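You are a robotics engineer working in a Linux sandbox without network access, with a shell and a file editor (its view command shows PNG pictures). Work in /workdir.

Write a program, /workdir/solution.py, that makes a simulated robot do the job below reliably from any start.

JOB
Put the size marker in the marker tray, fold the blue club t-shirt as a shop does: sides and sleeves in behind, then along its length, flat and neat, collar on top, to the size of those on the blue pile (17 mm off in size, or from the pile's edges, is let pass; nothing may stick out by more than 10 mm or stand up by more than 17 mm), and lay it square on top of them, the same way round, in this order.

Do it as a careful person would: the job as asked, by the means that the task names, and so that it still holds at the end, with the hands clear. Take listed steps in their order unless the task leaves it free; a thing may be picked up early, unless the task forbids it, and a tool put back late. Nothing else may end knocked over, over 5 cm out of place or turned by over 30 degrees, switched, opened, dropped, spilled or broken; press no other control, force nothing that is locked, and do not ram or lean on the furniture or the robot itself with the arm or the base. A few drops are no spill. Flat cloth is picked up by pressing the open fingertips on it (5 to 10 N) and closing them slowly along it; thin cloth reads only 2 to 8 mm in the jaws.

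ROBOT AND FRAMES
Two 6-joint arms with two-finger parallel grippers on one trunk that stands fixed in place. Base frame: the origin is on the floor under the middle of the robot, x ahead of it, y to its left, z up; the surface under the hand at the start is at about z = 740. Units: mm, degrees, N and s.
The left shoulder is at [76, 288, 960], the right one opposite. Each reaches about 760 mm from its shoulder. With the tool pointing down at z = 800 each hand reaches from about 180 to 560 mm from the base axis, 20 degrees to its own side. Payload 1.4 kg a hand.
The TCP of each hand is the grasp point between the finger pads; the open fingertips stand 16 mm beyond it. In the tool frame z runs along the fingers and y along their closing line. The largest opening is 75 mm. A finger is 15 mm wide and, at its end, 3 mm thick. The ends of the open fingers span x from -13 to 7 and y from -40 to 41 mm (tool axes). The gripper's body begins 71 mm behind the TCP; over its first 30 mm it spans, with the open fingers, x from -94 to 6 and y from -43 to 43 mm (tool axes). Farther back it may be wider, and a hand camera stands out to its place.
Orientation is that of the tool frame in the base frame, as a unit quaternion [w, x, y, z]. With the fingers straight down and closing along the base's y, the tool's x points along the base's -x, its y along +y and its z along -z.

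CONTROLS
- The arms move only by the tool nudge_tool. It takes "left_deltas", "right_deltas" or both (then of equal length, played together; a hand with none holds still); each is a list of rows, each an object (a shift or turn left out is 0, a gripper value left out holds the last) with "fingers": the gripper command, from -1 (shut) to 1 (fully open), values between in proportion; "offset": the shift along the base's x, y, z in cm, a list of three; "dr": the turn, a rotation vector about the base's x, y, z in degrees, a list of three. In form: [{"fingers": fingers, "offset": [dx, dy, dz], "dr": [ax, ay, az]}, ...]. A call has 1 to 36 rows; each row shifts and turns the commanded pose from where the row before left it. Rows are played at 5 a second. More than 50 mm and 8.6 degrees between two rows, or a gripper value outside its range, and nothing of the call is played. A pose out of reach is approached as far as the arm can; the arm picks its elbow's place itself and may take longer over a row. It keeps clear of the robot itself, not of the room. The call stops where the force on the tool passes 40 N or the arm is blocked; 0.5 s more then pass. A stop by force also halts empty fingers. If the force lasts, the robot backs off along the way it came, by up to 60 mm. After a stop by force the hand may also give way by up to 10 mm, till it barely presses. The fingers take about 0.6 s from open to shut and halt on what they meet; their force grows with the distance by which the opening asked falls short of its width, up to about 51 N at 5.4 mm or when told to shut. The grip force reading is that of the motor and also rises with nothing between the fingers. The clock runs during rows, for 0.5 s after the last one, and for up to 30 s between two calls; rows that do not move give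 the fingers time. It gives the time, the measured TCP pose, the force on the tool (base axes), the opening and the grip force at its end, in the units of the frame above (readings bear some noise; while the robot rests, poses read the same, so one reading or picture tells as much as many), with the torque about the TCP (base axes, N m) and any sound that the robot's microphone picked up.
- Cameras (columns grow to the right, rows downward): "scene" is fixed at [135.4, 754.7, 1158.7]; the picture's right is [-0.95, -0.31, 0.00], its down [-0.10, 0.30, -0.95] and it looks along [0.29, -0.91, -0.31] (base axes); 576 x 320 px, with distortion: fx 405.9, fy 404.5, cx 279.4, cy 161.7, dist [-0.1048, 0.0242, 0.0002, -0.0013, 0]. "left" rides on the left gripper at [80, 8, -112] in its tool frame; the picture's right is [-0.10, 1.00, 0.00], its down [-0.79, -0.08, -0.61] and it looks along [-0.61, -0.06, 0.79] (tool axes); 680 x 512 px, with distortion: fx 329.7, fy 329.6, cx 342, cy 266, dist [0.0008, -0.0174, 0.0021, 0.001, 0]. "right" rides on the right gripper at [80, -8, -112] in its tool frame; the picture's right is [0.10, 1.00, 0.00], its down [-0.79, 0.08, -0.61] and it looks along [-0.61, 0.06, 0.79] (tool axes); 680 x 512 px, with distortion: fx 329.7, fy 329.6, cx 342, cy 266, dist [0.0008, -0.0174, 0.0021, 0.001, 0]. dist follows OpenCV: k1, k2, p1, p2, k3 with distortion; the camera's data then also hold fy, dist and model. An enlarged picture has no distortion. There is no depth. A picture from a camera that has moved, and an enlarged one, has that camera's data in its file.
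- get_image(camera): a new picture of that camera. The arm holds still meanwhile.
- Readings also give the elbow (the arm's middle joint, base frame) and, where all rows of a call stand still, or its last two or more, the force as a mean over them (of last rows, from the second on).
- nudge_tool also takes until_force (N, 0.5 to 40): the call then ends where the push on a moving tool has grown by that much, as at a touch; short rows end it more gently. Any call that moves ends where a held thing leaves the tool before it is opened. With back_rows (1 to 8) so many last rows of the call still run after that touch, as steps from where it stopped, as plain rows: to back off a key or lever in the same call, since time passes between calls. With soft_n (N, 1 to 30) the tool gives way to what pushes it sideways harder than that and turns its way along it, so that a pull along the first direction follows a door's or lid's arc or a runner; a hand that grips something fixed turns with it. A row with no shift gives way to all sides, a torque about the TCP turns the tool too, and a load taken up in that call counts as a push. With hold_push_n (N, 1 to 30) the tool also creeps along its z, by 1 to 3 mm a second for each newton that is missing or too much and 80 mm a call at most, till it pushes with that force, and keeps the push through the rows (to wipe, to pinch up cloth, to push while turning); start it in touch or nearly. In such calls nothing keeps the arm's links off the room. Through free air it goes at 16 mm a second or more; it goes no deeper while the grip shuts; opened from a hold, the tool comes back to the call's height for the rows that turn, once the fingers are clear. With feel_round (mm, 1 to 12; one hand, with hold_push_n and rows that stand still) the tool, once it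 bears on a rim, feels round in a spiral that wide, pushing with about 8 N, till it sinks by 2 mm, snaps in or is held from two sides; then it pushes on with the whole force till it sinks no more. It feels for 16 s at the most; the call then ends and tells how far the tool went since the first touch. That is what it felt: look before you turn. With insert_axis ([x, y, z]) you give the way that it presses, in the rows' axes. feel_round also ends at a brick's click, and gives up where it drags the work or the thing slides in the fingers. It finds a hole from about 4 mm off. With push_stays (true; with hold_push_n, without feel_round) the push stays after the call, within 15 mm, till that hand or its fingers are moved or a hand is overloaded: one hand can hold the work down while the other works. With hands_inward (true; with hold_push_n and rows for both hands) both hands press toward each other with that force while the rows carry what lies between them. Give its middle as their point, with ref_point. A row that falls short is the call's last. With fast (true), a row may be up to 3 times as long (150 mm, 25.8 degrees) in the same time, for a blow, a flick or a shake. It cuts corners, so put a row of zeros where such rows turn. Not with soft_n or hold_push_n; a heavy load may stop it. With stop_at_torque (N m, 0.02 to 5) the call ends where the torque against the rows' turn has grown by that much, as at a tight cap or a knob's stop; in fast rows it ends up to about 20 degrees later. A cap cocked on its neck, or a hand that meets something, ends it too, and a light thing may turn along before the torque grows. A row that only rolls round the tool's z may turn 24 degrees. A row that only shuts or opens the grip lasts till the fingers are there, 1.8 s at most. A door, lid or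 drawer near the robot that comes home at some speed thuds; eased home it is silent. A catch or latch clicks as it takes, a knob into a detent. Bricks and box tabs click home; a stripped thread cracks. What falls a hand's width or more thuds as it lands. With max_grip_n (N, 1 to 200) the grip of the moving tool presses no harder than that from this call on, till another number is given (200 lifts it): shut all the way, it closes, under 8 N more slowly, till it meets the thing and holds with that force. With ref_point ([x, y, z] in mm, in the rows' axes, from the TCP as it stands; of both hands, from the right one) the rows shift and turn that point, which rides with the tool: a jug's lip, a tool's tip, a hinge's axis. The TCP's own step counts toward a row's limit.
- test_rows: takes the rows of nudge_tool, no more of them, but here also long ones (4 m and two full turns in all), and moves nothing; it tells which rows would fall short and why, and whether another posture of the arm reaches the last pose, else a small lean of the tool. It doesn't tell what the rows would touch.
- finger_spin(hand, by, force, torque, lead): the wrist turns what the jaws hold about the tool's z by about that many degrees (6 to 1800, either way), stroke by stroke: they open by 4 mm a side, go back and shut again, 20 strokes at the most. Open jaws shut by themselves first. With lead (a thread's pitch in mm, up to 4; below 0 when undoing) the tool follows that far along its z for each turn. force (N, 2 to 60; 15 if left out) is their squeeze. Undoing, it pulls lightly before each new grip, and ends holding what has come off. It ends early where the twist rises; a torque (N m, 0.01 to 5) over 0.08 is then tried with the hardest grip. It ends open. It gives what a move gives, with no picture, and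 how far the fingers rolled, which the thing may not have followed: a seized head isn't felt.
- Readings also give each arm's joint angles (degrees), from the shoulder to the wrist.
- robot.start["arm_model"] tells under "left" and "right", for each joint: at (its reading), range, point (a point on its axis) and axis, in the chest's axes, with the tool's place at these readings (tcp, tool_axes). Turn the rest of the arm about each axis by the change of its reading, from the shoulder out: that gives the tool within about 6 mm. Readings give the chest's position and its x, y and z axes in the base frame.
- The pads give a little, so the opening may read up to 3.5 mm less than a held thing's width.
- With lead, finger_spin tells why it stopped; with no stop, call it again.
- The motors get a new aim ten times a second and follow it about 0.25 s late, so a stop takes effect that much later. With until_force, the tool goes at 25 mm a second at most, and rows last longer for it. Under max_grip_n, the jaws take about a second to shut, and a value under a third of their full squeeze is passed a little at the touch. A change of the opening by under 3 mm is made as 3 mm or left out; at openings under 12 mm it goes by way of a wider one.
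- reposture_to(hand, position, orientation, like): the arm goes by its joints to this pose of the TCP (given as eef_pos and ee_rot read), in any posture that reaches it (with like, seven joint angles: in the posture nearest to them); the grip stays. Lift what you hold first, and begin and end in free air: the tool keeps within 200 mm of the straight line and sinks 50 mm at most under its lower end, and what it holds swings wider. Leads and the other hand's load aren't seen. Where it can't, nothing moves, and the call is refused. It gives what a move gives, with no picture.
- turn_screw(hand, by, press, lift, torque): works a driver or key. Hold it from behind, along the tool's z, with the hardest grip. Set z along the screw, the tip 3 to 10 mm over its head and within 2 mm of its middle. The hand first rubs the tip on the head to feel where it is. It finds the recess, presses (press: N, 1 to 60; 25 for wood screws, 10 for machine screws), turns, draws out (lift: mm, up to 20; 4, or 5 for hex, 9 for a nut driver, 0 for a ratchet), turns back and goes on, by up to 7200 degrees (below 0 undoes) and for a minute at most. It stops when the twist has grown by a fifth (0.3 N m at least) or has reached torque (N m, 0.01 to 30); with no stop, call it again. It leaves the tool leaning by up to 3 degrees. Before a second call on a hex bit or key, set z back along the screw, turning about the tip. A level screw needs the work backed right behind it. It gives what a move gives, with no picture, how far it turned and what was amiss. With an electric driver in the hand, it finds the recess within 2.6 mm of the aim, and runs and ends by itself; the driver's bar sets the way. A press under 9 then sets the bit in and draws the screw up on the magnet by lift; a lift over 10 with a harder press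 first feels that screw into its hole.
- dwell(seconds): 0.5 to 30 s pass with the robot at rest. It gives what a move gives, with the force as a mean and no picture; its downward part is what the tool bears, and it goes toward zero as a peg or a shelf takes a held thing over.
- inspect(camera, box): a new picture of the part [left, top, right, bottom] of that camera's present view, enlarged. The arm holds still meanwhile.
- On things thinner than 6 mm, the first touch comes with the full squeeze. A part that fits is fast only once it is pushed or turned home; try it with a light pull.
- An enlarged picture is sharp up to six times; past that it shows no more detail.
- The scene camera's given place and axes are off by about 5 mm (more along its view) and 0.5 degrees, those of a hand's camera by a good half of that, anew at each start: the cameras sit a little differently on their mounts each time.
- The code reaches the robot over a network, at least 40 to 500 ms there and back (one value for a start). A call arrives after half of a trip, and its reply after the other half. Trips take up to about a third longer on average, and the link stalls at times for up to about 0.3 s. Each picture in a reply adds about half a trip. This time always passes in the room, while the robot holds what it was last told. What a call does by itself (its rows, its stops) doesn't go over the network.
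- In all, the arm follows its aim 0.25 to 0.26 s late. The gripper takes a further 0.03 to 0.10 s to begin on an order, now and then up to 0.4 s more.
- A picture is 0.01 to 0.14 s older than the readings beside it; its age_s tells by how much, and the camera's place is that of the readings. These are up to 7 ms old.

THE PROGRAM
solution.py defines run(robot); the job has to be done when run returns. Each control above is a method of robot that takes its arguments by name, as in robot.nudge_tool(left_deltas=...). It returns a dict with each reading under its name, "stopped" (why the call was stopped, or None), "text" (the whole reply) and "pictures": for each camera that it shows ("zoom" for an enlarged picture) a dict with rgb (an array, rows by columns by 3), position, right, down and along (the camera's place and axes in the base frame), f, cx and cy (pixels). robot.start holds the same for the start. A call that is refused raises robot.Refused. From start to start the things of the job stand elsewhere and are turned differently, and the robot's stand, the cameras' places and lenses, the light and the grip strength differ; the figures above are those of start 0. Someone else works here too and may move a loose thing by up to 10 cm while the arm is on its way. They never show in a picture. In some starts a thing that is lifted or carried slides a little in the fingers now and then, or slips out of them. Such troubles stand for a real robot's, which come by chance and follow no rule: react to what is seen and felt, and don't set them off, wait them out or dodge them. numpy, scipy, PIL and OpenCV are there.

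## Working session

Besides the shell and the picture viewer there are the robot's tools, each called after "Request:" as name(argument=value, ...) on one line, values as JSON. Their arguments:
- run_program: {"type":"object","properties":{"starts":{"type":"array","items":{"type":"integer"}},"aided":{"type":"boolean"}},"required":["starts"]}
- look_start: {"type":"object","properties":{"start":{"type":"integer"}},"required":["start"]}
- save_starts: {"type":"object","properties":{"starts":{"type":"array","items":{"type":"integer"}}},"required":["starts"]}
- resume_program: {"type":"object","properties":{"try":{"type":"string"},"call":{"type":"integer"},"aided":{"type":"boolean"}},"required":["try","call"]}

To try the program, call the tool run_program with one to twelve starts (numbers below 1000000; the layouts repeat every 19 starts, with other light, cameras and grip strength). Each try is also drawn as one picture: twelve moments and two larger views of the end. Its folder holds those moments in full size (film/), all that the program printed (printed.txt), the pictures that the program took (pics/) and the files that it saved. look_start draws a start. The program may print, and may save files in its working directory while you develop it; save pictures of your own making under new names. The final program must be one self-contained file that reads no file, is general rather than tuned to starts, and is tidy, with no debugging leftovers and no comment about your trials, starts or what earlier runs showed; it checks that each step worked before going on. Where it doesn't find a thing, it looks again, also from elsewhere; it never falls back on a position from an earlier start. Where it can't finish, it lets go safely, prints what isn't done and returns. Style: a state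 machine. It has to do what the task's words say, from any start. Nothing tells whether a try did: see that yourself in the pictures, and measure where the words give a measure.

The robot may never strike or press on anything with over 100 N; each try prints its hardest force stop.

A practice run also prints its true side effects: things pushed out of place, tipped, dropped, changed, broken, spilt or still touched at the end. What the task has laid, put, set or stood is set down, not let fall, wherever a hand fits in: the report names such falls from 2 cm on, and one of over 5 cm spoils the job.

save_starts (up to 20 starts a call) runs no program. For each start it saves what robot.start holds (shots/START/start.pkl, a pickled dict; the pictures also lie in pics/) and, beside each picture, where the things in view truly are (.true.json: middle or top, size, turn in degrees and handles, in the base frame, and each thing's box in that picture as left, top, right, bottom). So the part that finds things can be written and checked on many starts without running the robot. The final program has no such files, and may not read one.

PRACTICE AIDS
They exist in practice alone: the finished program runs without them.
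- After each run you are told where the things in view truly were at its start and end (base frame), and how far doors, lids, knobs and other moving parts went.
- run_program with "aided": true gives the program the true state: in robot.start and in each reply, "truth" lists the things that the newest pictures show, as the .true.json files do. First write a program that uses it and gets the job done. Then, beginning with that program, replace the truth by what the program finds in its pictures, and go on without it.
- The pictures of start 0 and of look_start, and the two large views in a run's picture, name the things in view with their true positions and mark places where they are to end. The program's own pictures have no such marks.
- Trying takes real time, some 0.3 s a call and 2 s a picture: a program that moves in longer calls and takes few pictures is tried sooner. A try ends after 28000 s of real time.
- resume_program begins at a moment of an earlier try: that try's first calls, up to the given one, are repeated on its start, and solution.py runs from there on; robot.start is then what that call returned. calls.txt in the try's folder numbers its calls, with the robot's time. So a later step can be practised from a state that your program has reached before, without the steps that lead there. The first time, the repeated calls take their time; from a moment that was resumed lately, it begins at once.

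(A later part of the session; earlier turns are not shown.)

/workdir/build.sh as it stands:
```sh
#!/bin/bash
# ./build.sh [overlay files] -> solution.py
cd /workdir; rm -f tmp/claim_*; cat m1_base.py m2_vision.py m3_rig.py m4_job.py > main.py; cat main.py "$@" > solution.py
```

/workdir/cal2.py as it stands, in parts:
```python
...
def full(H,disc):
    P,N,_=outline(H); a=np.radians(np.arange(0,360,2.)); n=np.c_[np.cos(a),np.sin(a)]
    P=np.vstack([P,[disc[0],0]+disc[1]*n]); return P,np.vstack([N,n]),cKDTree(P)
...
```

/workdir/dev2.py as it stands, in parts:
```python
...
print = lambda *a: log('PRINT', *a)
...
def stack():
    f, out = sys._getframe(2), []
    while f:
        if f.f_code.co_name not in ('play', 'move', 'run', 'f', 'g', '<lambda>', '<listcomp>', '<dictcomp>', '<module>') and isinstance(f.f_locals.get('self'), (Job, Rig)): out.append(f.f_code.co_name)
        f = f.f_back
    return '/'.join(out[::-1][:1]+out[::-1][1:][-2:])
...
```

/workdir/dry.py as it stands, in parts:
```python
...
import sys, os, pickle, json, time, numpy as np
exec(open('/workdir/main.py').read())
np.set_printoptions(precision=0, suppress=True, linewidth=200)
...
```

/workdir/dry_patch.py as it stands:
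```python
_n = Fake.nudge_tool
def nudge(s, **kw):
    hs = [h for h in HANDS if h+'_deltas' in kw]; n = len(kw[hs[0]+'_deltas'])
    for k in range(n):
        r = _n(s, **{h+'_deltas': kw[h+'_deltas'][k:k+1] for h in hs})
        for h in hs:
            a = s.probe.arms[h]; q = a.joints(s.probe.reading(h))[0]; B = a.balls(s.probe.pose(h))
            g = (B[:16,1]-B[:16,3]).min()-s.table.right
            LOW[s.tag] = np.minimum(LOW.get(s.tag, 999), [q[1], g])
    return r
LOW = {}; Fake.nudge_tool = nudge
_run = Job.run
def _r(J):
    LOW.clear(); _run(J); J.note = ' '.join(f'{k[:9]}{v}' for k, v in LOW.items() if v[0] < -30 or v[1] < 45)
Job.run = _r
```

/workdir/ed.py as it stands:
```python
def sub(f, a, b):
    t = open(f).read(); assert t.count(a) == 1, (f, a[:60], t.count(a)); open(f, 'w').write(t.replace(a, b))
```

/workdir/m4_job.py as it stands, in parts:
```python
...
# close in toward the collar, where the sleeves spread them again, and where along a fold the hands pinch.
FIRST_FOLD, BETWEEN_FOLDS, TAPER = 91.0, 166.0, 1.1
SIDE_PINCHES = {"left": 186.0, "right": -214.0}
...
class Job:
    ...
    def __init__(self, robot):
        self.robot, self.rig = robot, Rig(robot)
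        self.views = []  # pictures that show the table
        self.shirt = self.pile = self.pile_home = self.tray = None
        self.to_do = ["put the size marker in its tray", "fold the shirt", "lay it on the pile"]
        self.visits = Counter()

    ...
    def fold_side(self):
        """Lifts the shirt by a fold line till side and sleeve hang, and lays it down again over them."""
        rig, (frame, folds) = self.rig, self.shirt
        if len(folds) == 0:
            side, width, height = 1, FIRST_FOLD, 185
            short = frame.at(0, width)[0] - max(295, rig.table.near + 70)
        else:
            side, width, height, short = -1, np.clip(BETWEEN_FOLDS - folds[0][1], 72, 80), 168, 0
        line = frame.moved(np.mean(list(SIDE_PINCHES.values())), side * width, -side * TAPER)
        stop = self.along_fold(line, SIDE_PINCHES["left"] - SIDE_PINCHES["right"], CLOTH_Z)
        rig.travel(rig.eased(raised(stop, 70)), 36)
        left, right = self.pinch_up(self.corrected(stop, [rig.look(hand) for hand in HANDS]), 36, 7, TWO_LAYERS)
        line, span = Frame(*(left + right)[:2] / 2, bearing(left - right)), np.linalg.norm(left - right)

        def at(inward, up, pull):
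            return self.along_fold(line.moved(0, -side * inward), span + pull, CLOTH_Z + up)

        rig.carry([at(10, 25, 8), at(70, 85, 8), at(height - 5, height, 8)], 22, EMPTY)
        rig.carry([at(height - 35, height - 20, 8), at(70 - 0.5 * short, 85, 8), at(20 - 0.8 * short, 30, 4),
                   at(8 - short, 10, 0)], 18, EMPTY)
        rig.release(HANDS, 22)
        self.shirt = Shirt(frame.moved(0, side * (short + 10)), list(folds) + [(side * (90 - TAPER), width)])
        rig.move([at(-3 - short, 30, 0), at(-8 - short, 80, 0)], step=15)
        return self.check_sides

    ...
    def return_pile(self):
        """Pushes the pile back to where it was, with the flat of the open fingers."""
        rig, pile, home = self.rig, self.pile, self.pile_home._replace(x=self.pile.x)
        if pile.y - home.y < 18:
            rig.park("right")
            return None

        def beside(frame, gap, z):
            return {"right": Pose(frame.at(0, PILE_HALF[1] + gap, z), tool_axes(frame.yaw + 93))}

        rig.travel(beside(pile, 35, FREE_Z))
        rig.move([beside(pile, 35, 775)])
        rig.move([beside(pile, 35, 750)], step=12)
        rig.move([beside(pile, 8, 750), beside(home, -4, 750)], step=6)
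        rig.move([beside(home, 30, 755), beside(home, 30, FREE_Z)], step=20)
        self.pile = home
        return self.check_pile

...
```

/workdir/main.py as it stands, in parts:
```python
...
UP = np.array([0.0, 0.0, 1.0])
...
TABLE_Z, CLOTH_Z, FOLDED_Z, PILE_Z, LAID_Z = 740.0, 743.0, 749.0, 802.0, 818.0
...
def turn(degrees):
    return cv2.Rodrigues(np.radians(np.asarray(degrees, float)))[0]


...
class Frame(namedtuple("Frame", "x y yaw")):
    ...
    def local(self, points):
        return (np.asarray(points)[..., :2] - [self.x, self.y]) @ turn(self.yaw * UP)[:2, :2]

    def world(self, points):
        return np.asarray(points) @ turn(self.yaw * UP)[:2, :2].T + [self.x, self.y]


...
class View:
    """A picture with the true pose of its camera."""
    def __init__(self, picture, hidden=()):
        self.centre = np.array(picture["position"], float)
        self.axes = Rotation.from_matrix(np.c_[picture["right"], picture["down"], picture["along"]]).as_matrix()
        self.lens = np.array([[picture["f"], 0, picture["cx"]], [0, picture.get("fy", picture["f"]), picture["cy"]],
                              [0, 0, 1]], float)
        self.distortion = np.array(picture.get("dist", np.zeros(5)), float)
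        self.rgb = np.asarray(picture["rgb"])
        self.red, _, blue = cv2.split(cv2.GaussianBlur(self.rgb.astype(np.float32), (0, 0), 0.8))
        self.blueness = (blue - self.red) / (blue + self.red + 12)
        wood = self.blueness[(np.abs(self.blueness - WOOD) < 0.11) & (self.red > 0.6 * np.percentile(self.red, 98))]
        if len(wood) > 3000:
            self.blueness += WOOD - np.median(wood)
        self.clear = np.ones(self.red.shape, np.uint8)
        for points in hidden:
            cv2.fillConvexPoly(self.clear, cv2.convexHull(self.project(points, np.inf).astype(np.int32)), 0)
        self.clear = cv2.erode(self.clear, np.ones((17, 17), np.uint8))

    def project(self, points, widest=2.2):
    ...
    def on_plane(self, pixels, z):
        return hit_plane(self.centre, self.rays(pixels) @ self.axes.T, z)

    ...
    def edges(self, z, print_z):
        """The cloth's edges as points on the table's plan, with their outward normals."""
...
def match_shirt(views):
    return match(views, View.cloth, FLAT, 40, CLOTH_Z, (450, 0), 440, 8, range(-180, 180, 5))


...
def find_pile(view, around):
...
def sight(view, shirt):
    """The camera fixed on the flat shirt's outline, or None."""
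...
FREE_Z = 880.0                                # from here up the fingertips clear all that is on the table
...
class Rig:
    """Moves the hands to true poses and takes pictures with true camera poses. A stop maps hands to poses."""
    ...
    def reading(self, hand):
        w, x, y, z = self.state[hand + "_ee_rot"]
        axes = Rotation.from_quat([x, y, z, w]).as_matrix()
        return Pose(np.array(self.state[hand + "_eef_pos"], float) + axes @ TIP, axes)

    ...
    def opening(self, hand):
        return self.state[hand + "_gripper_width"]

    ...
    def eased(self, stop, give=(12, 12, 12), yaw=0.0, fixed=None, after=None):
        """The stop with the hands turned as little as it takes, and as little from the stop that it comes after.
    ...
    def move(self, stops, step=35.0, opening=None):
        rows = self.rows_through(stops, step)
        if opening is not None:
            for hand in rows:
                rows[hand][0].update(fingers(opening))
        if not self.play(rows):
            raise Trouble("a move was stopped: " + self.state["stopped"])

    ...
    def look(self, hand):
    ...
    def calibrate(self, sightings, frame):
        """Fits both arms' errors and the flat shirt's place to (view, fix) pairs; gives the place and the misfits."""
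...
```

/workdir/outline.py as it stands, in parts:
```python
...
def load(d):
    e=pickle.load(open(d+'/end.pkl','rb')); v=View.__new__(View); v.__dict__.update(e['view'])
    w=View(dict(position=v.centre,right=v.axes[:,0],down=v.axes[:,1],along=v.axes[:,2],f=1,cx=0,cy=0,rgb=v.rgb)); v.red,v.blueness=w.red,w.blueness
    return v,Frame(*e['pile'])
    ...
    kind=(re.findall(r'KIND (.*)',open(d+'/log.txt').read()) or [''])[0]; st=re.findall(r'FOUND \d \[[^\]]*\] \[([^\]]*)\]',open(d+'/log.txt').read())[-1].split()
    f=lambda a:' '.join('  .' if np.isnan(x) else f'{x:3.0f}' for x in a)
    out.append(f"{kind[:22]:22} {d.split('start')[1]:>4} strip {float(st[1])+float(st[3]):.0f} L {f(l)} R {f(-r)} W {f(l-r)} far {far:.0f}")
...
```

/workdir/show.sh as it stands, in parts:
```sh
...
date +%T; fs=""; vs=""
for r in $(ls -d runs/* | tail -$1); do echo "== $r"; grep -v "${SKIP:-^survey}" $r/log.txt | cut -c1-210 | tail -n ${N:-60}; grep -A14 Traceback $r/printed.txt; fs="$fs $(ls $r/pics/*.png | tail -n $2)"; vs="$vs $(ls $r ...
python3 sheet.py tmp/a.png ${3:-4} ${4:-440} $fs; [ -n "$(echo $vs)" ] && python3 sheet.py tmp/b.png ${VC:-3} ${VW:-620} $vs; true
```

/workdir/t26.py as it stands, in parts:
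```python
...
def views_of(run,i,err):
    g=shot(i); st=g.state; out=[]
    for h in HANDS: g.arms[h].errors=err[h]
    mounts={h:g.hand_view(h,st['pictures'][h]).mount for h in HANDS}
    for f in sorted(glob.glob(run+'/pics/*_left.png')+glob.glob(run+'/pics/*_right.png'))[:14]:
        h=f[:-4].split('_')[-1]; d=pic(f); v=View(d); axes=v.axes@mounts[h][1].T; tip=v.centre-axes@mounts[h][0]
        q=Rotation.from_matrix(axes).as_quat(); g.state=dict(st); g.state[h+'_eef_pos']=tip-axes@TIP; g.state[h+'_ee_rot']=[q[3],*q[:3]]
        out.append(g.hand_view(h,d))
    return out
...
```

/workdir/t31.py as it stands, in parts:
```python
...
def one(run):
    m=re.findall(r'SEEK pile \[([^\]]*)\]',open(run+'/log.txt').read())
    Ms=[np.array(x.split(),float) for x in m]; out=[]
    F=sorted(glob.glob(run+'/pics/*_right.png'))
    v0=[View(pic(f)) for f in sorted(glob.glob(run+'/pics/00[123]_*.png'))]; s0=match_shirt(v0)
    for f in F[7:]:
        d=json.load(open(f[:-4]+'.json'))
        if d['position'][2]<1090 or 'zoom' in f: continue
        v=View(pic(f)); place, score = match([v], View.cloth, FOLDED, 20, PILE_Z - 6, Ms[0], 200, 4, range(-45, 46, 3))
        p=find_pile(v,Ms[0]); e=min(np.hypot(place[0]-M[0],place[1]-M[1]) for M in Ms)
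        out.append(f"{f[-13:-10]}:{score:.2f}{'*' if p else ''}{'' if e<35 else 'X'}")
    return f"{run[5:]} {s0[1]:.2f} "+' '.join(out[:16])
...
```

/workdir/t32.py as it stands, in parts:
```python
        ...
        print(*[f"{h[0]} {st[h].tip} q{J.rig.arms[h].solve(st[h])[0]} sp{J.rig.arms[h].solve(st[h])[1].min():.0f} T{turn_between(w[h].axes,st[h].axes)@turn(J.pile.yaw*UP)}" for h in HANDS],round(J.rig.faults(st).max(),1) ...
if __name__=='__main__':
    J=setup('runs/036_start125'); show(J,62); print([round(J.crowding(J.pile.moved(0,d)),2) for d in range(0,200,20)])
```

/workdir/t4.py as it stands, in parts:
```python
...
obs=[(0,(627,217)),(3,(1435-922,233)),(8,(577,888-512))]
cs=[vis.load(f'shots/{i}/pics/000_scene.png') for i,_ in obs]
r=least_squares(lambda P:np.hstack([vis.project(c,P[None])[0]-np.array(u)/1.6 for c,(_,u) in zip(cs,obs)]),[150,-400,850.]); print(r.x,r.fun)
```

```bash
cd /workdir && python3 - <<'E'
from ed import sub
f='m4_job.py'
sub(f,'FIRST_FOLD, BETWEEN_FOLDS, TAPER = 91.0, 166.0, 1.1','FIRST_FOLD, BETWEEN_FOLDS, TAPER = 91.0, 164.0, 1.4')
sub(f,'folds[0][1], 72, 80)','folds[0][1], 72, 78)')
sub(f,'rig.move([beside(home, 30, 755), beside(home, 30, FREE_Z)], step=20)','rig.move([beside(home, 30, 755), rig.eased(beside(home, 30, FREE_Z))], step=20)')
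E
./build.sh
cat > meas.py <<'E'
# meas.py RUN [starts]: replays the calibration from a clean run's own pictures, measures the laid shirt on the pile -> tmp/a.png
import sys, glob, json, pickle, os
exec(open('/workdir/main.py').read())
from PIL import Image
S0 = pickle.load(open('/workdir/shots/3/start.pkl', 'rb'))
def pic(f):
    d = json.load(open(f[:-4]+'.json')); d['rgb'] = np.array(Image.open(f).convert('RGB')); return d
def cam(p): return np.array(p['position'], float), Rotation.from_matrix(np.c_[p['right'], p['down'], p['along']]).as_matrix()
class Bot:
    start = S0
    def get_image(s, camera): return {'pictures': {camera: s.p}}
def view_of(rig, f):
    h = f.split('_')[-1][:-4]; p = rig.robot.p = pic(f); w, x, y, z = S0[h+'_ee_rot']; A0 = Rotation.from_quat([x, y, z, w]).as_matrix(); c0, C0 = cam(S0['pictures'][h]); c, C = cam(p)
    A = C @ C0.T @ A0; q = Rotation.from_matrix(A).as_quat()
    rig.state = dict(S0); rig.state.update({h+'_ee_rot': [q[3], *q[:3]], h+'_eef_pos': c - A @ A0.T @ (c0 - S0[h+'_eef_pos']), h+'_gripper_width': 75})
    return rig.look(h)
def picture(v, F, R, z, s=.6):
    P = F.world(np.stack(np.meshgrid(np.arange(R, -R, -s), np.arange(R, -R, -s), indexing='ij'), -1)); px = v.project(np.dstack([P, np.full(P.shape[:2], z)])).astype(np.float32)
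    return np.ascontiguousarray((255*(cv2.remap(v.rgb, px[..., 0], px[..., 1], cv2.INTER_LINEAR)/255)**.7).astype(np.uint8)[..., ::-1])
def one(d):
    fs = sorted(f for f in glob.glob(d+'/pics/*.png') if f.endswith(('left.png', 'right.png')) and '/000_' not in f); rig = Rig(Bot())
    V = [view_of(rig, f) for f in fs[:14]]; frame, _ = match_shirt(V[:2]+[View(pic(d+'/pics/000_scene.png'))]); S = []
    for v, f in zip(V, fs):
        v = view_of(rig, f)
        if fix := sight(v, frame): S.append((v, fix)); frame, _ = rig.calibrate(S, frame)
    frame, _ = rig.calibrate(S[2:], frame)
    last = max(i for i, f in enumerate(fs) if f.endswith('left.png'))      # the look at the strip before it is lifted
    before, after = view_of(rig, fs[last-1]), view_of(rig, fs[last+2])
    F = find_pile(before, before.on_plane([[342, 300]], PILE_Z)[0])
    P, N = after.edges(818, 830); L = F.local(P); N = N @ turn(F.yaw*UP)[:2, :2]
    def side(s, g):
        m = (abs(L[:, 0]-s) < 12) & (g*L[:, 1] > 55) & (g*L[:, 1] < 140) & (g*N[:, 1] > .5); return np.median(L[m, 1]) if m.sum() > 2 else np.nan
    l, r = (np.array([side(s, g) for s in (-90, -45, 0, 45, 75)]) for g in (1, -1))
    L2 = F.local(after.edges(808, 830)[0]); far = L2[(abs(L2[:, 1]) < 110) & (L2[:, 0] < 140), 0].max()
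    f = lambda a: ' '.join('  .' if np.isnan(x) else f'{x:3.0f}' for x in a); n = d.split('start')[1]
    im = picture(after, F, 150, 820); c, a, b = int(150/.6), int(114.5/.6), int(94.5/.6); cv2.rectangle(im, (c-b, c-a), (c+b, c+a), (0, 255, 255), 1)
    im = cv2.resize(im, (266, 266), interpolation=cv2.INTER_AREA); cv2.putText(im, n, (2, 14), 0, .5, (0, 255, 0), 1)
    cv2.imwrite(f'/workdir/tmp/m_{n}.png', im)
    return f"{n:>4} L {f(l)} R {f(-r)} W {f(l-r)} far {far:.0f} | " + open(d+'/printed.txt').read().strip().replace('\n', ' / ')[:150], im
if __name__ == '__main__':
    ds = sorted((d for d in glob.glob(f'/workdir/runs/{sys.argv[1]}_start*') if len(sys.argv) < 3 or d.split('start')[1] in sys.argv[2].split(',')), key=lambda d: int(d.split('start')[1])); T = []
    for d in ds:
        try: t, im = one(d); T.append(im); print(t, flush=True)
        except Exception as e: print(d, 'NOT MEASURED', repr(e)[:100], open(d+'/printed.txt').read()[:300])
    T += [T[0]*0]*(-len(T) % 6); cv2.imwrite('/workdir/tmp/a.png', np.vstack([np.hstack(T[i:i+6]) for i in range(0, len(T), 6)]))
E
time python3 meas.py 038 157,158,160,166
```

```text
/workdir/runs/038_start157 NOT MEASURED IndexError('list index out of range') 
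/workdir/runs/038_start158 NOT MEASURED IndexError('list index out of range') 
/workdir/runs/038_start160 NOT MEASURED IndexError('list index out of range') 
/workdir/runs/038_start166 NOT MEASURED IndexError('list index out of range') Traceback (most recent call last):
  File "/workdir/meas.py", line 45, in <module>
    T += [T[0]*0]*(-len(T) % 6); cv2.imwrite('/workdir/tmp/a.png', np.vstack([np.hstack(T[i:i+6]) for i in range(0, len(T), 6)]))
          ~^^^
IndexError: list index out of range

real	0m11.620s
user	0m11.570s
sys	0m0.165s
```

```bash
cd /workdir && python3 - <<'E'
from ed import sub
sub('meas.py',"if f.endswith('left.png'))      #","if f.endswith('left.png') and pic(f)['position'][2] > 1000)      #")
E
time python3 meas.py 038 157,158,160,166; ls runs/038_start157/pics | grep png | tr '\n' ' '
```

```text
/workdir/runs/038_start157 NOT MEASURED AttributeError("'NoneType' object has no attribute 'local'") 
/workdir/runs/038_start158 NOT MEASURED AttributeError("'NoneType' object has no attribute 'local'") 
/workdir/runs/038_start160 NOT MEASURED AttributeError("'NoneType' object has no attribute 'local'") 
/workdir/runs/038_start166 NOT MEASURED AttributeError("'NoneType' object has no attribute 'local'") 
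000_left.png 000_right.png 000_scene.png 001_left.png 002_right.png 003_scene.png 008_left.png 012_left.png 016_left.png 020_left.png 024_left.png 028_left.png 034_right.png 038_right.png 042_right.png 046_right.png 050_right.png 054_right.png 059_right.png 063_right.png 067_right.png 071_right.png 077_right.png 086_right.png 091_left.png 092_right.png 105_left.png 106_right.png 108_left.png 109_right.png 122_left.png 123_right.png 126_left.png 127_right.png 145_left.png 146_right.png 157_right.png 171_right.png 175_left.png 176_right.png 183_scene.png 185_scene.png 190_scene.png 194_right.png 199_left.png 200_zoom.png 202_scene.png 203_scene.png 212_right.png 214_scene.png 215_scene.png Traceback (most recent call last):
  File "/workdir/meas.py", line 45, in <module>
    T += [T[0]*0]*(-len(T) % 6); cv2.imwrite('/workdir/tmp/a.png', np.vstack([np.hstack(T[i:i+6]) for i in range(0, len(T), 6)]))
          ~^^^
IndexError: list index out of range

real	0m12.315s
user	0m12.268s
sys	0m0.192s
```

```bash
cd /workdir && python3 - <<'E'
from ed import sub
sub('meas.py',"before.on_plane([[342, 300]], PILE_Z)[0]","before.centre")
E
time python3 meas.py 038 157,158,160,166
```

```text
 157 L  88  84  87  89  84 R  86  88  91  98   . W 174 172 178 186   . far 124 | 
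 158 L  94  92  92  93  91 R 101 101 104 107 108 W 195 193 196 200 199 far 128 | 
 160 L  87  90  94 102 103 R  89  93 101 109   . W 176 183 195 211   . far 114 | 
 166 L  86  87  92  95  87 R  84  88  91  94  97 W 171 174 183 189 184 far 110 | 
real	0m12.109s
user	0m12.108s
sys	0m0.179s
```

```bash
cd /workdir && ./build.sh && cmp main.py solution.py && wc -l solution.py && grep -n "open(\|log(\|truth" solution.py; python3 dry.py 8 | cut -c1-200; ls runs | sed 's/.*start//' | sort -n | uniq | tail -8 | tr '\n' ' '
```

```text
1265 solution.py
Done.
== 8 calls 996 rows 996 cpu 12 room 2 check_lai[-35. 274.] return_pile[ 19.  -1. 235.  74. 127.  77.]
159 160 162 164 165 166 168 177 
```

Request:
run_program(starts=[200,201,202,203,204,205,206,207,208,209,210,211])

```text
start 200: the program ran to its end; ended at 354 s after 156 calls; force stops 0; side effects: none; picture: runs/039_start200/film.png
truly, at the start (base frame, mm): size marker middle [303.0, -291.0, 812.0], turned -96.0 degrees; tray top [555.0, -325.0, 744.0], turned -90.0 degrees; blue club t-shirt middle [466.0, 71.0, 742.0], its own corners (two of the hem, then the upper outer ends) [[220.0, 215.0, 742.0], [252.0, -116.0, 742.0], [604.0, -169.0, 743.0], [556.0, 334.0, 743.0]], the middle of its top edge [668.0, 91.0, 742.0], 100% lying open; folded club t-shirt middle [348.0, -297.0, 792.0], turned -96.0 degrees; folded club t-shirt middle [354.0, -296.0, 771.0], turned -95.0 degrees; folded club t-shirt middle [347.0, -304.0, 750.0], turned -98.0 degrees; marker tray middle [555.0, -325.0, 748.0], turned -90.0 degrees
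truly, at the end (base frame, mm): size marker middle [557.0, -327.0, 754.0], turned 2.0 degrees; tray top [555.0, -325.0, 744.0], turned -90.0 degrees; blue club t-shirt middle [323.0, -297.0, 816.0], its own corners (two of the hem, then the upper outer ends) [[416.0, -265.0, 812.0], [410.0, -355.0, 808.0], [377.0, -244.0, 819.0], [379.0, -305.0, 807.0]], the middle of its top edge [440.0, -321.0, 804.0], 28% lying open; folded club t-shirt middle [337.0, -305.0, 792.0], turned -98.0 degrees; folded club t-shirt middle [343.0, -307.0, 771.0], turned -97.0 degrees; folded club t-shirt middle [338.0, -308.0, 750.0], turned -98.0 degrees; marker tray middle [555.0, -325.0, 748.0], turned -90.0 degrees
Done.

start 201: the program ran to its end; ended at 375 s after 177 calls; force stops 0; side effects: none; picture: runs/039_start201/film.png
truly, at the start (base frame, mm): size marker middle [300.0, -309.0, 812.0], turned -80.0 degrees; tray top [555.0, -325.0, 744.0], turned -90.0 degrees; blue club t-shirt middle [479.0, 115.0, 742.0], its own corners (two of the hem, then the upper outer ends) [[204.0, 192.0, 742.0], [319.0, -121.0, 742.0], [673.0, -83.0, 743.0], [500.0, 391.0, 743.0]], the middle of its top edge [669.0, 185.0, 742.0], 100% lying open; folded club t-shirt middle [345.0, -302.0, 792.0], turned -80.0 degrees; folded club t-shirt middle [351.0, -291.0, 771.0], turned -79.0 degrees; folded club t-shirt middle [347.0, -298.0, 750.0], turned -82.0 degrees; marker tray middle [555.0, -325.0, 748.0], turned -90.0 degrees
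truly, at the end (base frame, mm): size marker middle [552.0, -327.0, 754.0], turned 1.0 degrees; tray top [555.0, -325.0, 744.0], turned -90.0 degrees; blue club t-shirt middle [326.0, -305.0, 817.0], its own corners (two of the hem, then the upper outer ends) [[405.0, -254.0, 814.0], [407.0, -323.0, 809.0], [378.0, -236.0, 826.0], [385.0, -279.0, 808.0]], the middle of its top edge [447.0, -291.0, 804.0], 27% lying open; folded club t-shirt middle [342.0, -306.0, 792.0], turned -81.0 degrees; folded club t-shirt middle [349.0, -298.0, 771.0], turned -79.0 degrees; folded club t-shirt middle [344.0, -300.0, 750.0], turned -81.0 degrees; marker tray middle [555.0, -325.0, 748.0], turned -90.0 degrees
move_marker: what the fingers held has slipped out
Done.

start 202: the program ran to its end; ended at 330 s after 156 calls; force stops 0; side effects: none; picture: runs/039_start202/film.png
truly, at the start (base frame, mm): size marker middle [303.0, -279.0, 812.0], turned -105.0 degrees; tray top [555.0, -325.0, 744.0], turned -90.0 degrees; blue club t-shirt middle [525.0, 110.0, 742.0], its own corners (two of the hem, then the upper outer ends) [[274.0, 245.0, 742.0], [317.0, -86.0, 742.0], [672.0, -126.0, 743.0], [606.0, 375.0, 743.0]], the middle of its top edge [726.0, 136.0, 742.0], 100% lying open; folded club t-shirt middle [346.0, -291.0, 792.0], turned -105.0 degrees; folded club t-shirt middle [352.0, -293.0, 771.0], turned -104.0 degrees; folded club t-shirt middle [344.0, -296.0, 750.0], turned -106.0 degrees; marker tray middle [555.0, -325.0, 748.0], turned -90.0 degrees
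truly, at the end (base frame, mm): size marker middle [558.0, -328.0, 754.0], turned 179.0 degrees; tray top [555.0, -325.0, 744.0], turned -90.0 degrees; blue club t-shirt middle [313.0, -294.0, 815.0], its own corners (two of the hem, then the upper outer ends) [[430.0, -264.0, 814.0], [389.0, -369.0, 809.0], [370.0, -258.0, 819.0], [372.0, -285.0, 807.0]], the middle of its top edge [423.0, -326.0, 804.0], 28% lying open; folded club t-shirt middle [330.0, -300.0, 792.0], turned -106.0 degrees; folded club t-shirt middle [335.0, -302.0, 771.0], turned -105.0 degrees; folded club t-shirt middle [330.0, -300.0, 750.0], turned -106.0 degrees; marker tray middle [555.0, -325.0, 748.0], turned -90.0 degrees
Done.

start 203: the program ran to its end; ended at 312 s after 157 calls; force stops 0; side effects: none; picture: runs/039_start203/film.png
truly, at the start (base frame, mm): size marker middle [251.0, -256.0, 812.0], turned -90.0 degrees; tray top [505.0, -325.0, 744.0], turned -90.0 degrees; blue club t-shirt middle [451.0, 65.0, 742.0], its own corners (two of the hem, then the upper outer ends) [[208.0, 215.0, 742.0], [232.0, -117.0, 742.0], [583.0, -178.0, 743.0], [548.0, 325.0, 743.0]], the middle of its top edge [653.0, 80.0, 742.0], 100% lying open; folded club t-shirt middle [296.0, -257.0, 792.0], turned -90.0 degrees; folded club t-shirt middle [304.0, -251.0, 771.0], turned -89.0 degrees; folded club t-shirt middle [296.0, -260.0, 750.0], turned -91.0 degrees; marker tray middle [505.0, -325.0, 748.0], turned -90.0 degrees
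truly, at the end (base frame, mm): size marker middle [508.0, -324.0, 754.0], turned 179.0 degrees; tray top [505.0, -325.0, 744.0], turned -90.0 degrees; blue club t-shirt middle [291.0, -257.0, 817.0], its own corners (two of the hem, then the upper outer ends) [[375.0, -217.0, 809.0], [390.0, -294.0, 811.0], [328.0, -193.0, 824.0], [354.0, -239.0, 808.0]], the middle of its top edge [405.0, -279.0, 804.0], 26% lying open; folded club t-shirt middle [303.0, -257.0, 792.0], turned -88.0 degrees; folded club t-shirt middle [307.0, -251.0, 771.0], turned -88.0 degrees; folded club t-shirt middle [299.0, -259.0, 750.0], turned -91.0 degrees; marker tray middle [505.0, -325.0, 748.0], turned -90.0 degrees
Done.

start 204: the program ran to its end; ended at 341 s after 156 calls; force stops 0; side effects: none; picture: runs/039_start204/film.png
truly, at the start (base frame, mm): size marker middle [348.0, -388.0, 812.0], turned -96.0 degrees; tray top [605.0, -375.0, 744.0], turned -90.0 degrees; blue club t-shirt middle [530.0, 53.0, 742.0], its own corners (two of the hem, then the upper outer ends) [[273.0, 177.0, 742.0], [331.0, -151.0, 742.0], [686.0, -176.0, 743.0], [600.0, 321.0, 743.0]], the middle of its top edge [730.0, 88.0, 742.0], 100% lying open; folded club t-shirt middle [393.0, -393.0, 792.0], turned -96.0 degrees; folded club t-shirt middle [399.0, -392.0, 771.0], turned -95.0 degrees; folded club t-shirt middle [393.0, -400.0, 750.0], turned -97.0 degrees; marker tray middle [605.0, -375.0, 748.0], turned -90.0 degrees
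truly, at the end (base frame, mm): size marker middle [602.0, -377.0, 754.0], turned -1.0 degrees; tray top [605.0, -375.0, 744.0], turned -90.0 degrees; blue club t-shirt middle [365.0, -392.0, 817.0], its own corners (two of the hem, then the upper outer ends) [[463.0, -349.0, 815.0], [450.0, -429.0, 814.0], [415.0, -342.0, 820.0], [430.0, -381.0, 808.0]], the middle of its top edge [480.0, -417.0, 804.0], 28% lying open; folded club t-shirt middle [383.0, -400.0, 792.0], turned -97.0 degrees; folded club t-shirt middle [389.0, -401.0, 771.0], turned -96.0 degrees; folded club t-shirt middle [384.0, -400.0, 750.0], turned -96.0 degrees
Done.

start 205: the program ran to its end; ended at 335 s after 161 calls; force stops 0; side effects: none; picture: runs/039_start205/film.png
truly, at the start (base frame, mm): size marker middle [282.0, -316.0, 812.0], turned -88.0 degrees; tray top [555.0, -325.0, 744.0], turned -90.0 degrees; blue club t-shirt middle [506.0, 99.0, 742.0], its own corners (two of the hem, then the upper outer ends) [[246.0, 216.0, 742.0], [313.0, -110.0, 742.0], [669.0, -125.0, 743.0], [568.0, 369.0, 743.0]], the middle of its top edge [705.0, 140.0, 742.0], 100% lying open; folded club t-shirt middle [327.0, -315.0, 792.0], turned -88.0 degrees; folded club t-shirt middle [335.0, -307.0, 771.0], turned -86.0 degrees; folded club t-shirt middle [329.0, -316.0, 750.0], turned -89.0 degrees; marker tray middle [555.0, -325.0, 748.0], turned -90.0 degrees
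truly, at the end (base frame, mm): size marker middle [560.0, -327.0, 754.0], turned 0.0 degrees; tray top [555.0, -325.0, 744.0], turned -90.0 degrees; blue club t-shirt middle [302.0, -322.0, 815.0], its own corners (two of the hem, then the upper outer ends) [[395.0, -286.0, 815.0], [396.0, -348.0, 809.0], [344.0, -264.0, 817.0], [364.0, -310.0, 807.0]], the middle of its top edge [416.0, -331.0, 804.0], 27% lying open; folded club t-shirt middle [317.0, -322.0, 792.0], turned -89.0 degrees; folded club t-shirt middle [325.0, -317.0, 771.0], turned -87.0 degrees; folded club t-shirt middle [320.0, -319.0, 750.0], turned -89.0 degrees; marker tray middle [555.0, -325.0, 748.0], turned -90.0 degrees
Done.

start 206: the program ran to its end; ended at 358 s after 186 calls; force stops 0; side effects: cs tray was pushed out of place; picture: runs/039_start206/film.png
truly, at the start (base frame, mm): size marker middle [274.0, -232.0, 812.0], turned -90.0 degrees; tray top [555.0, -275.0, 744.0], turned -90.0 degrees; blue club t-shirt middle [478.0, 165.0, 742.0], its own corners (two of the hem, then the upper outer ends) [[245.0, 329.0, 742.0], [248.0, -4.0, 742.0], [595.0, -86.0, 743.0], [590.0, 418.0, 743.0]], the middle of its top edge [681.0, 167.0, 742.0], 100% lying open; folded club t-shirt middle [319.0, -234.0, 792.0], turned -90.0 degrees; folded club t-shirt middle [327.0, -228.0, 771.0], turned -89.0 degrees; folded club t-shirt middle [319.0, -237.0, 750.0], turned -92.0 degrees; marker tray middle [555.0, -275.0, 748.0], turned -90.0 degrees
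truly, at the end (base frame, mm): size marker middle [639.0, -289.0, 754.0], turned 178.0 degrees; tray top [633.0, -286.0, 744.0], turned -92.0 degrees; blue club t-shirt middle [303.0, -238.0, 816.0], its own corners (two of the hem, then the upper outer ends) [[383.0, -218.0, 815.0], [393.0, -278.0, 813.0], [354.0, -182.0, 823.0], [368.0, -237.0, 808.0]], the middle of its top edge [419.0, -261.0, 804.0], 28% lying open; folded club t-shirt middle [314.0, -243.0, 792.0], turned -93.0 degrees; folded club t-shirt middle [321.0, -241.0, 771.0], turned -91.0 degrees; folded club t-shirt middle [315.0, -244.0, 750.0], turned -93.0 degrees
Done.

start 207: the program ran to its end; ended at 317 s after 141 calls; force stops 0; side effects: none; picture: runs/039_start207/film.png
truly, at the start (base frame, mm): size marker middle [289.0, -290.0, 812.0], turned -82.0 degrees; tray top [555.0, -325.0, 744.0], turned -90.0 degrees; blue club t-shirt middle [470.0, 109.0, 742.0], its own corners (two of the hem, then the upper outer ends) [[211.0, 228.0, 742.0], [274.0, -98.0, 742.0], [631.0, -117.0, 743.0], [534.0, 378.0, 743.0]], the middle of its top edge [669.0, 148.0, 742.0], 100% lying open; folded club t-shirt middle [334.0, -285.0, 792.0], turned -82.0 degrees; folded club t-shirt middle [340.0, -274.0, 771.0], turned -81.0 degrees; folded club t-shirt middle [336.0, -282.0, 750.0], turned -84.0 degrees; marker tray middle [555.0, -325.0, 748.0], turned -90.0 degrees
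truly, at the end (base frame, mm): size marker middle [555.0, -326.0, 754.0], turned 0.0 degrees; tray top [555.0, -325.0, 744.0], turned -90.0 degrees; blue club t-shirt middle [315.0, -287.0, 817.0], its own corners (two of the hem, then the upper outer ends) [[395.0, -236.0, 815.0], [402.0, -323.0, 810.0], [347.0, -215.0, 830.0], [389.0, -276.0, 805.0]], the middle of its top edge [436.0, -293.0, 804.0], 28% lying open; folded club t-shirt middle [334.0, -285.0, 792.0], turned -82.0 degrees; folded club t-shirt middle [340.0, -274.0, 771.0], turned -81.0 degrees; folded club t-shirt middle [336.0, -282.0, 750.0], turned -84.0 degrees; marker tray middle [555.0, -325.0, 748.0], turned -90.0 degrees
Done.

start 208: the program ran to its end; ended at 303 s after 151 calls; force stops 0; side effects: none; picture: runs/039_start208/film.png
truly, at the start (base frame, mm): size marker middle [301.0, -294.0, 812.0], turned -78.0 degrees; tray top [555.0, -325.0, 744.0], turned -90.0 degrees; blue club t-shirt middle [471.0, 100.0, 742.0], its own corners (two of the hem, then the upper outer ends) [[226.0, 246.0, 742.0], [255.0, -86.0, 742.0], [608.0, -141.0, 743.0], [563.0, 362.0, 743.0]], the middle of its top edge [673.0, 118.0, 742.0], 100% lying open; folded club t-shirt middle [346.0, -286.0, 792.0], turned -78.0 degrees; folded club t-shirt middle [351.0, -275.0, 771.0], turned -77.0 degrees; folded club t-shirt middle [348.0, -282.0, 750.0], turned -80.0 degrees; marker tray middle [555.0, -325.0, 748.0], turned -90.0 degrees
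truly, at the end (base frame, mm): size marker middle [555.0, -325.0, 754.0], turned -1.0 degrees; tray top [555.0, -325.0, 744.0], turned -90.0 degrees; blue club t-shirt middle [337.0, -292.0, 816.0], its own corners (two of the hem, then the upper outer ends) [[417.0, -228.0, 812.0], [427.0, -315.0, 812.0], [396.0, -239.0, 823.0], [395.0, -273.0, 809.0]], the middle of its top edge [456.0, -284.0, 804.0], 29% lying open; folded club t-shirt middle [347.0, -286.0, 792.0], turned -78.0 degrees; folded club t-shirt middle [352.0, -275.0, 771.0], turned -77.0 degrees; folded club t-shirt middle [349.0, -282.0, 750.0], turned -80.0 degrees; marker tray middle [555.0, -325.0, 748.0], turned -90.0 degrees
Done.

start 209: the program ran to its end; ended at 407 s after 162 calls; force stops 0; side effects: none; picture: runs/039_start209/film.png
truly, at the start (base frame, mm): size marker middle [284.0, -279.0, 812.0], turned -88.0 degrees; tray top [555.0, -275.0, 744.0], turned -90.0 degrees; blue club t-shirt middle [505.0, 131.0, 742.0], its own corners (two of the hem, then the upper outer ends) [[273.0, 297.0, 742.0], [274.0, -36.0, 742.0], [621.0, -121.0, 743.0], [619.0, 384.0, 743.0]], the middle of its top edge [708.0, 132.0, 742.0], 100% lying open; folded club t-shirt middle [330.0, -278.0, 792.0], turned -88.0 degrees; folded club t-shirt middle [337.0, -271.0, 771.0], turned -87.0 degrees; folded club t-shirt middle [331.0, -279.0, 750.0], turned -90.0 degrees; marker tray middle [555.0, -275.0, 748.0], turned -90.0 degrees
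truly, at the end (base frame, mm): size marker middle [554.0, -279.0, 754.0], turned 1.0 degrees; tray top [555.0, -275.0, 744.0], turned -90.0 degrees; blue club t-shirt middle [309.0, -290.0, 816.0], its own corners (two of the hem, then the upper outer ends) [[407.0, -218.0, 817.0], [396.0, -306.0, 818.0], [351.0, -226.0, 819.0], [382.0, -310.0, 820.0]], the middle of its top edge [421.0, -306.0, 804.0], 27% lying open; folded club t-shirt middle [321.0, -290.0, 792.0], turned -88.0 degrees; folded club t-shirt middle [329.0, -286.0, 771.0], turned -88.0 degrees; folded club t-shirt middle [324.0, -286.0, 750.0], turned -89.0 degrees; marker tray middle [555.0, -275.0, 748.0], turned -90.0 degrees
Done.

start 210: the program ran to its end; ended at 346 s after 160 calls; force stops 0; side effects: none; picture: runs/039_start210/film.png
truly, at the start (base frame, mm): size marker middle [302.0, -280.0, 812.0], turned -77.0 degrees; tray top [555.0, -275.0, 744.0], turned -90.0 degrees; blue club t-shirt middle [430.0, 162.0, 742.0], its own corners (two of the hem, then the upper outer ends) [[184.0, 307.0, 742.0], [215.0, -25.0, 742.0], [568.0, -78.0, 743.0], [521.0, 424.0, 743.0]], the middle of its top edge [632.0, 181.0, 742.0], 100% lying open; folded club t-shirt middle [347.0, -270.0, 792.0], turned -76.0 degrees; folded club t-shirt middle [352.0, -261.0, 771.0], turned -75.0 degrees; folded club t-shirt middle [348.0, -266.0, 750.0], turned -78.0 degrees; marker tray middle [555.0, -275.0, 748.0], turned -90.0 degrees
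truly, at the end (base frame, mm): size marker middle [553.0, -276.0, 754.0], turned 1.0 degrees; tray top [555.0, -275.0, 744.0], turned -90.0 degrees; blue club t-shirt middle [333.0, -281.0, 816.0], its own corners (two of the hem, then the upper outer ends) [[423.0, -203.0, 809.0], [430.0, -307.0, 814.0], [384.0, -238.0, 821.0], [383.0, -275.0, 813.0]], the middle of its top edge [444.0, -253.0, 804.0], 28% lying open; folded club t-shirt middle [345.0, -275.0, 792.0], turned -75.0 degrees; folded club t-shirt middle [353.0, -272.0, 771.0], turned -74.0 degrees; folded club t-shirt middle [349.0, -272.0, 750.0], turned -77.0 degrees; marker tray middle [555.0, -275.0, 748.0], turned -90.0 degrees
Done.

start 211: the program ran to its end; ended at 345 s after 158 calls; force stops 0; side effects: none; picture: runs/039_start211/film.png
truly, at the start (base frame, mm): size marker middle [253.0, -257.0, 812.0], turned -92.0 degrees; tray top [505.0, -275.0, 744.0], turned -90.0 degrees; blue club t-shirt middle [412.0, 132.0, 742.0], its own corners (two of the hem, then the upper outer ends) [[180.0, 298.0, 742.0], [181.0, -35.0, 742.0], [528.0, -120.0, 743.0], [526.0, 385.0, 743.0]], the middle of its top edge [615.0, 133.0, 742.0], 100% lying open; folded club t-shirt middle [299.0, -260.0, 792.0], turned -92.0 degrees; folded club t-shirt middle [304.0, -256.0, 771.0], turned -91.0 degrees; folded club t-shirt middle [298.0, -264.0, 750.0], turned -94.0 degrees; marker tray middle [505.0, -275.0, 748.0], turned -90.0 degrees
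truly, at the end (base frame, mm): size marker middle [507.0, -278.0, 754.0], turned -178.0 degrees; tray top [505.0, -275.0, 744.0], turned -90.0 degrees; blue club t-shirt middle [292.0, -266.0, 816.0], its own corners (two of the hem, then the upper outer ends) [[384.0, -218.0, 807.0], [379.0, -308.0, 807.0], [333.0, -201.0, 821.0], [356.0, -254.0, 809.0]], the middle of its top edge [413.0, -278.0, 804.0], 28% lying open; folded club t-shirt middle [304.0, -270.0, 792.0], turned -93.0 degrees; folded club t-shirt middle [309.0, -267.0, 771.0], turned -92.0 degrees; folded club t-shirt middle [303.0, -267.0, 750.0], turned -93.0 degrees; marker tray middle [505.0, -275.0, 748.0], turned -90.0 degrees
Done.
```

```bash
cd /workdir; python3 meas.py 039; ls runs/039_start206/pics | grep png | tr '\n' ' '; sed -n 55,125p runs/039_start206/calls.txt | tr '\n' ';' | cut -c1-2500
```

```text
 200 L  90  92  95 102  95 R  86  88  91  90  87 W 176 180 186 192 182 far 112 | Done.
 201 L  86  86  89  94  90 R  81  85  88  91   . W 167 171 177 184   . far 121 | move_marker: what the fingers held has slipped out / Done.
 202 L  92  95  98 102 103 R  91  93  96  93  90 W 183 188 195 195 193 far 119 | Done.
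 203 L  88  84  81  81  81 R  85  89  94  96  99 W 173 174 175 178 181 far 117 | Done.
/workdir/runs/039_start204 NOT MEASURED AttributeError("'NoneType' object has no attribute 'local'") Done.

 205 L  84  85  87  94  96 R  85  87  91  97  99 W 169 172 179 191 195 far 115 | Done.
 206 L  91  93  94  96  95 R  88  89  93  97 100 W 179 182 187 193 194 far 121 | Done.
 207 L  85  84  89  97  97 R  86  89  95  97   . W 171 174 184 194   . far 114 | Done.
 208 L  89  86  88  88  85 R  86  95 101 109   . W 175 181 188 197   . far 121 | Done.
 209 L  90  91  96 101 103 R  89  88  91  95  96 W 180 178 187 196 199 far 118 | Done.
 210 L  91  92  93  96  97 R  97  96  95  94   . W 187 188 189 190   . far 125 | Done.
 211 L  92  91  94 100  95 R  90  92  96  94  89 W 182 183 190 194 183 far 121 | Done.
000_left.png 000_right.png 000_scene.png 001_left.png 002_right.png 003_scene.png 008_left.png 012_left.png 016_left.png 020_left.png 024_left.png 028_left.png 033_right.png 037_right.png 041_right.png 045_right.png 049_right.png 053_right.png 058_right.png 061_right.png 065_right.png 069_right.png 073_right.png 079_right.png 088_right.png 091_right.png 095_right.png 098_right.png 102_right.png 105_right.png 111_right.png 120_right.png 125_left.png 126_right.png 137_left.png 138_right.png 140_left.png 141_right.png 153_left.png 154_right.png 156_left.png 157_right.png 169_left.png 170_right.png 182_right.png 193_right.png 197_left.png 198_right.png 214_right.png 223_right.png 55 94.7 s nudge_tool;56 96.2 s dwell;57 96.3 s get_image;58 97.2 s nudge_tool;59 98.4 s nudge_tool;60 100.6 s nudge_tool;61 105.8 s nudge_tool;62 105.9 s get_image;63 106.8 s nudge_tool;64 107.8 s nudge_tool;65 109.0 s nudge_tool;66 110.6 s nudge_tool;67 113.0 s nudge_tool;68 114.6 s dwell;69 114.7 s get_image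;70 116.2 s nudge_tool;71 117.8 s dwell;72 117.9 s get_image;73 121.2 s nudge_tool;74 122.8 s dwell;75 122.9 s get_image;76 124.7 s nudge_tool;77 126.3 s dwell;78 126.4 s get_image;79 129.1 s nudge_tool;80 130.7 s dwell;81 130.8 s get_image;82 133.6 s nudge_tool;83 135.2 s dwell;84 135.2 s get_image;85 136.2 s nudge_tool;86 137.2 s nudge_tool;87 139.4 s nudge_tool;88 142.7 s nudge_tool;89 142.8 s get_image;90 143.7 s nudge_tool;91 144.7 s nudge_tool;92 145.9 s nudge_tool;93 147.3 s nudge_tool;94 150.0 s nudge_tool;95 151.6 s dwell;96 151.7 s get_image;97 155.2 s nudge_tool;98 159.2 s nudge_tool;99 160.8 s dwell;100 160.9 s get_image;101 161.0 s get_image;102 165.0 s nudge_tool;103 166.0 s nudge_tool;104 167.2 s nudge_tool;105 175.1 s nudge_tool;106 176.1 s nudge_tool;107 180.5 s nudge_tool;108 184.7 s nudge_tool;109 186.3 s dwell;110 186.4 s get_image;111 186.6 s get_image;112 190.7 s nudge_tool;113 190.8 s get_image;114 190.9 s get_image;115 192.0 s nudge_tool;116 193.0 s nudge_tool;117 201.4 s nudge_tool;118 204.6 s nudge_tool;119 209.1 s nudge_tool;120 210.2 s nudge_tool;121 212.1 s nudge_tool;122 216.3 s nudge_tool;123 217.9 s dwell;124 218.0 s get_image;125 218.1 s get_image;
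```

View /workdir/tmp/a.png

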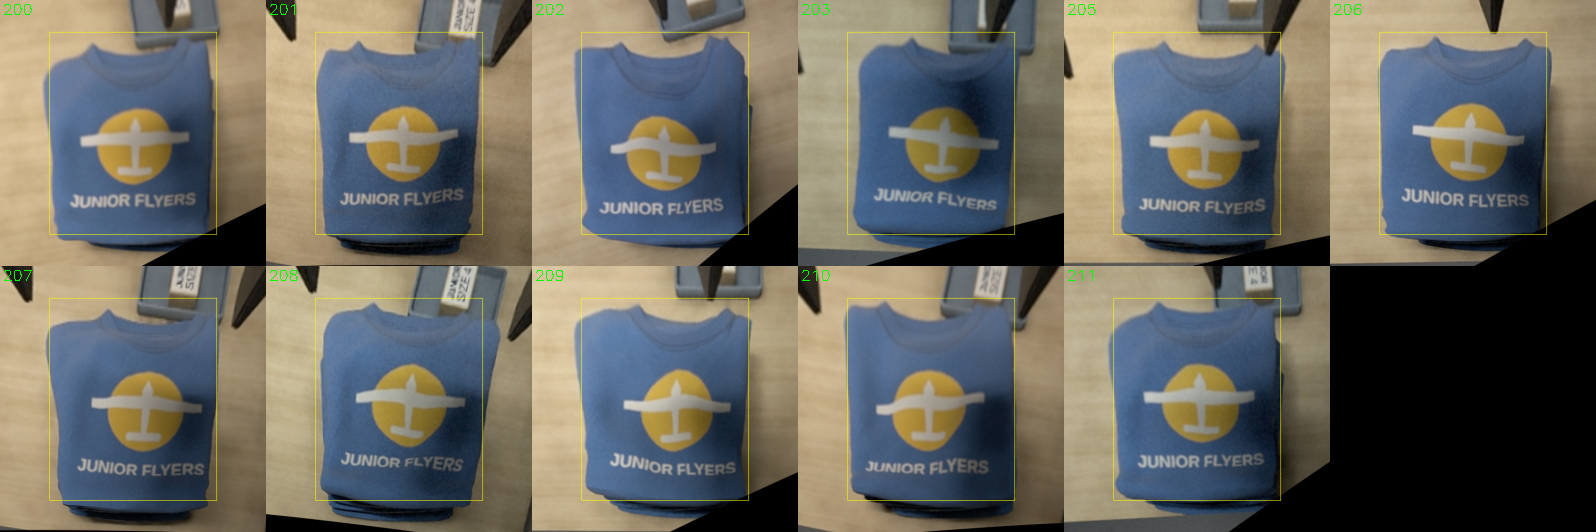

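```bash
cd /workdir && python3 - <<'E'
import cv2,numpy as np,json
T=[]
for n in ('061','065','069','073','079','088','091','095','098','102','105','111'):
    f=f'runs/039_start206/pics/{n}_right'; a=cv2.imread(f+'.png'); a=(255*(a/255.)**.7).astype(np.uint8)[::-1,::-1]; a=cv2.resize(a,(400,301),interpolation=cv2.INTER_AREA); cv2.putText(a,n+' '+str([round(x) for x in json.load(open(f+'.json'))['position']]),(2,14),0,.5,(0,255,0),1); T.append(a)
cv2.imwrite('tmp/a.png',np.vstack([np.hstack(T[i:i+4]) for i in (0,4,8)]))
E
```

```text
(no output)
```

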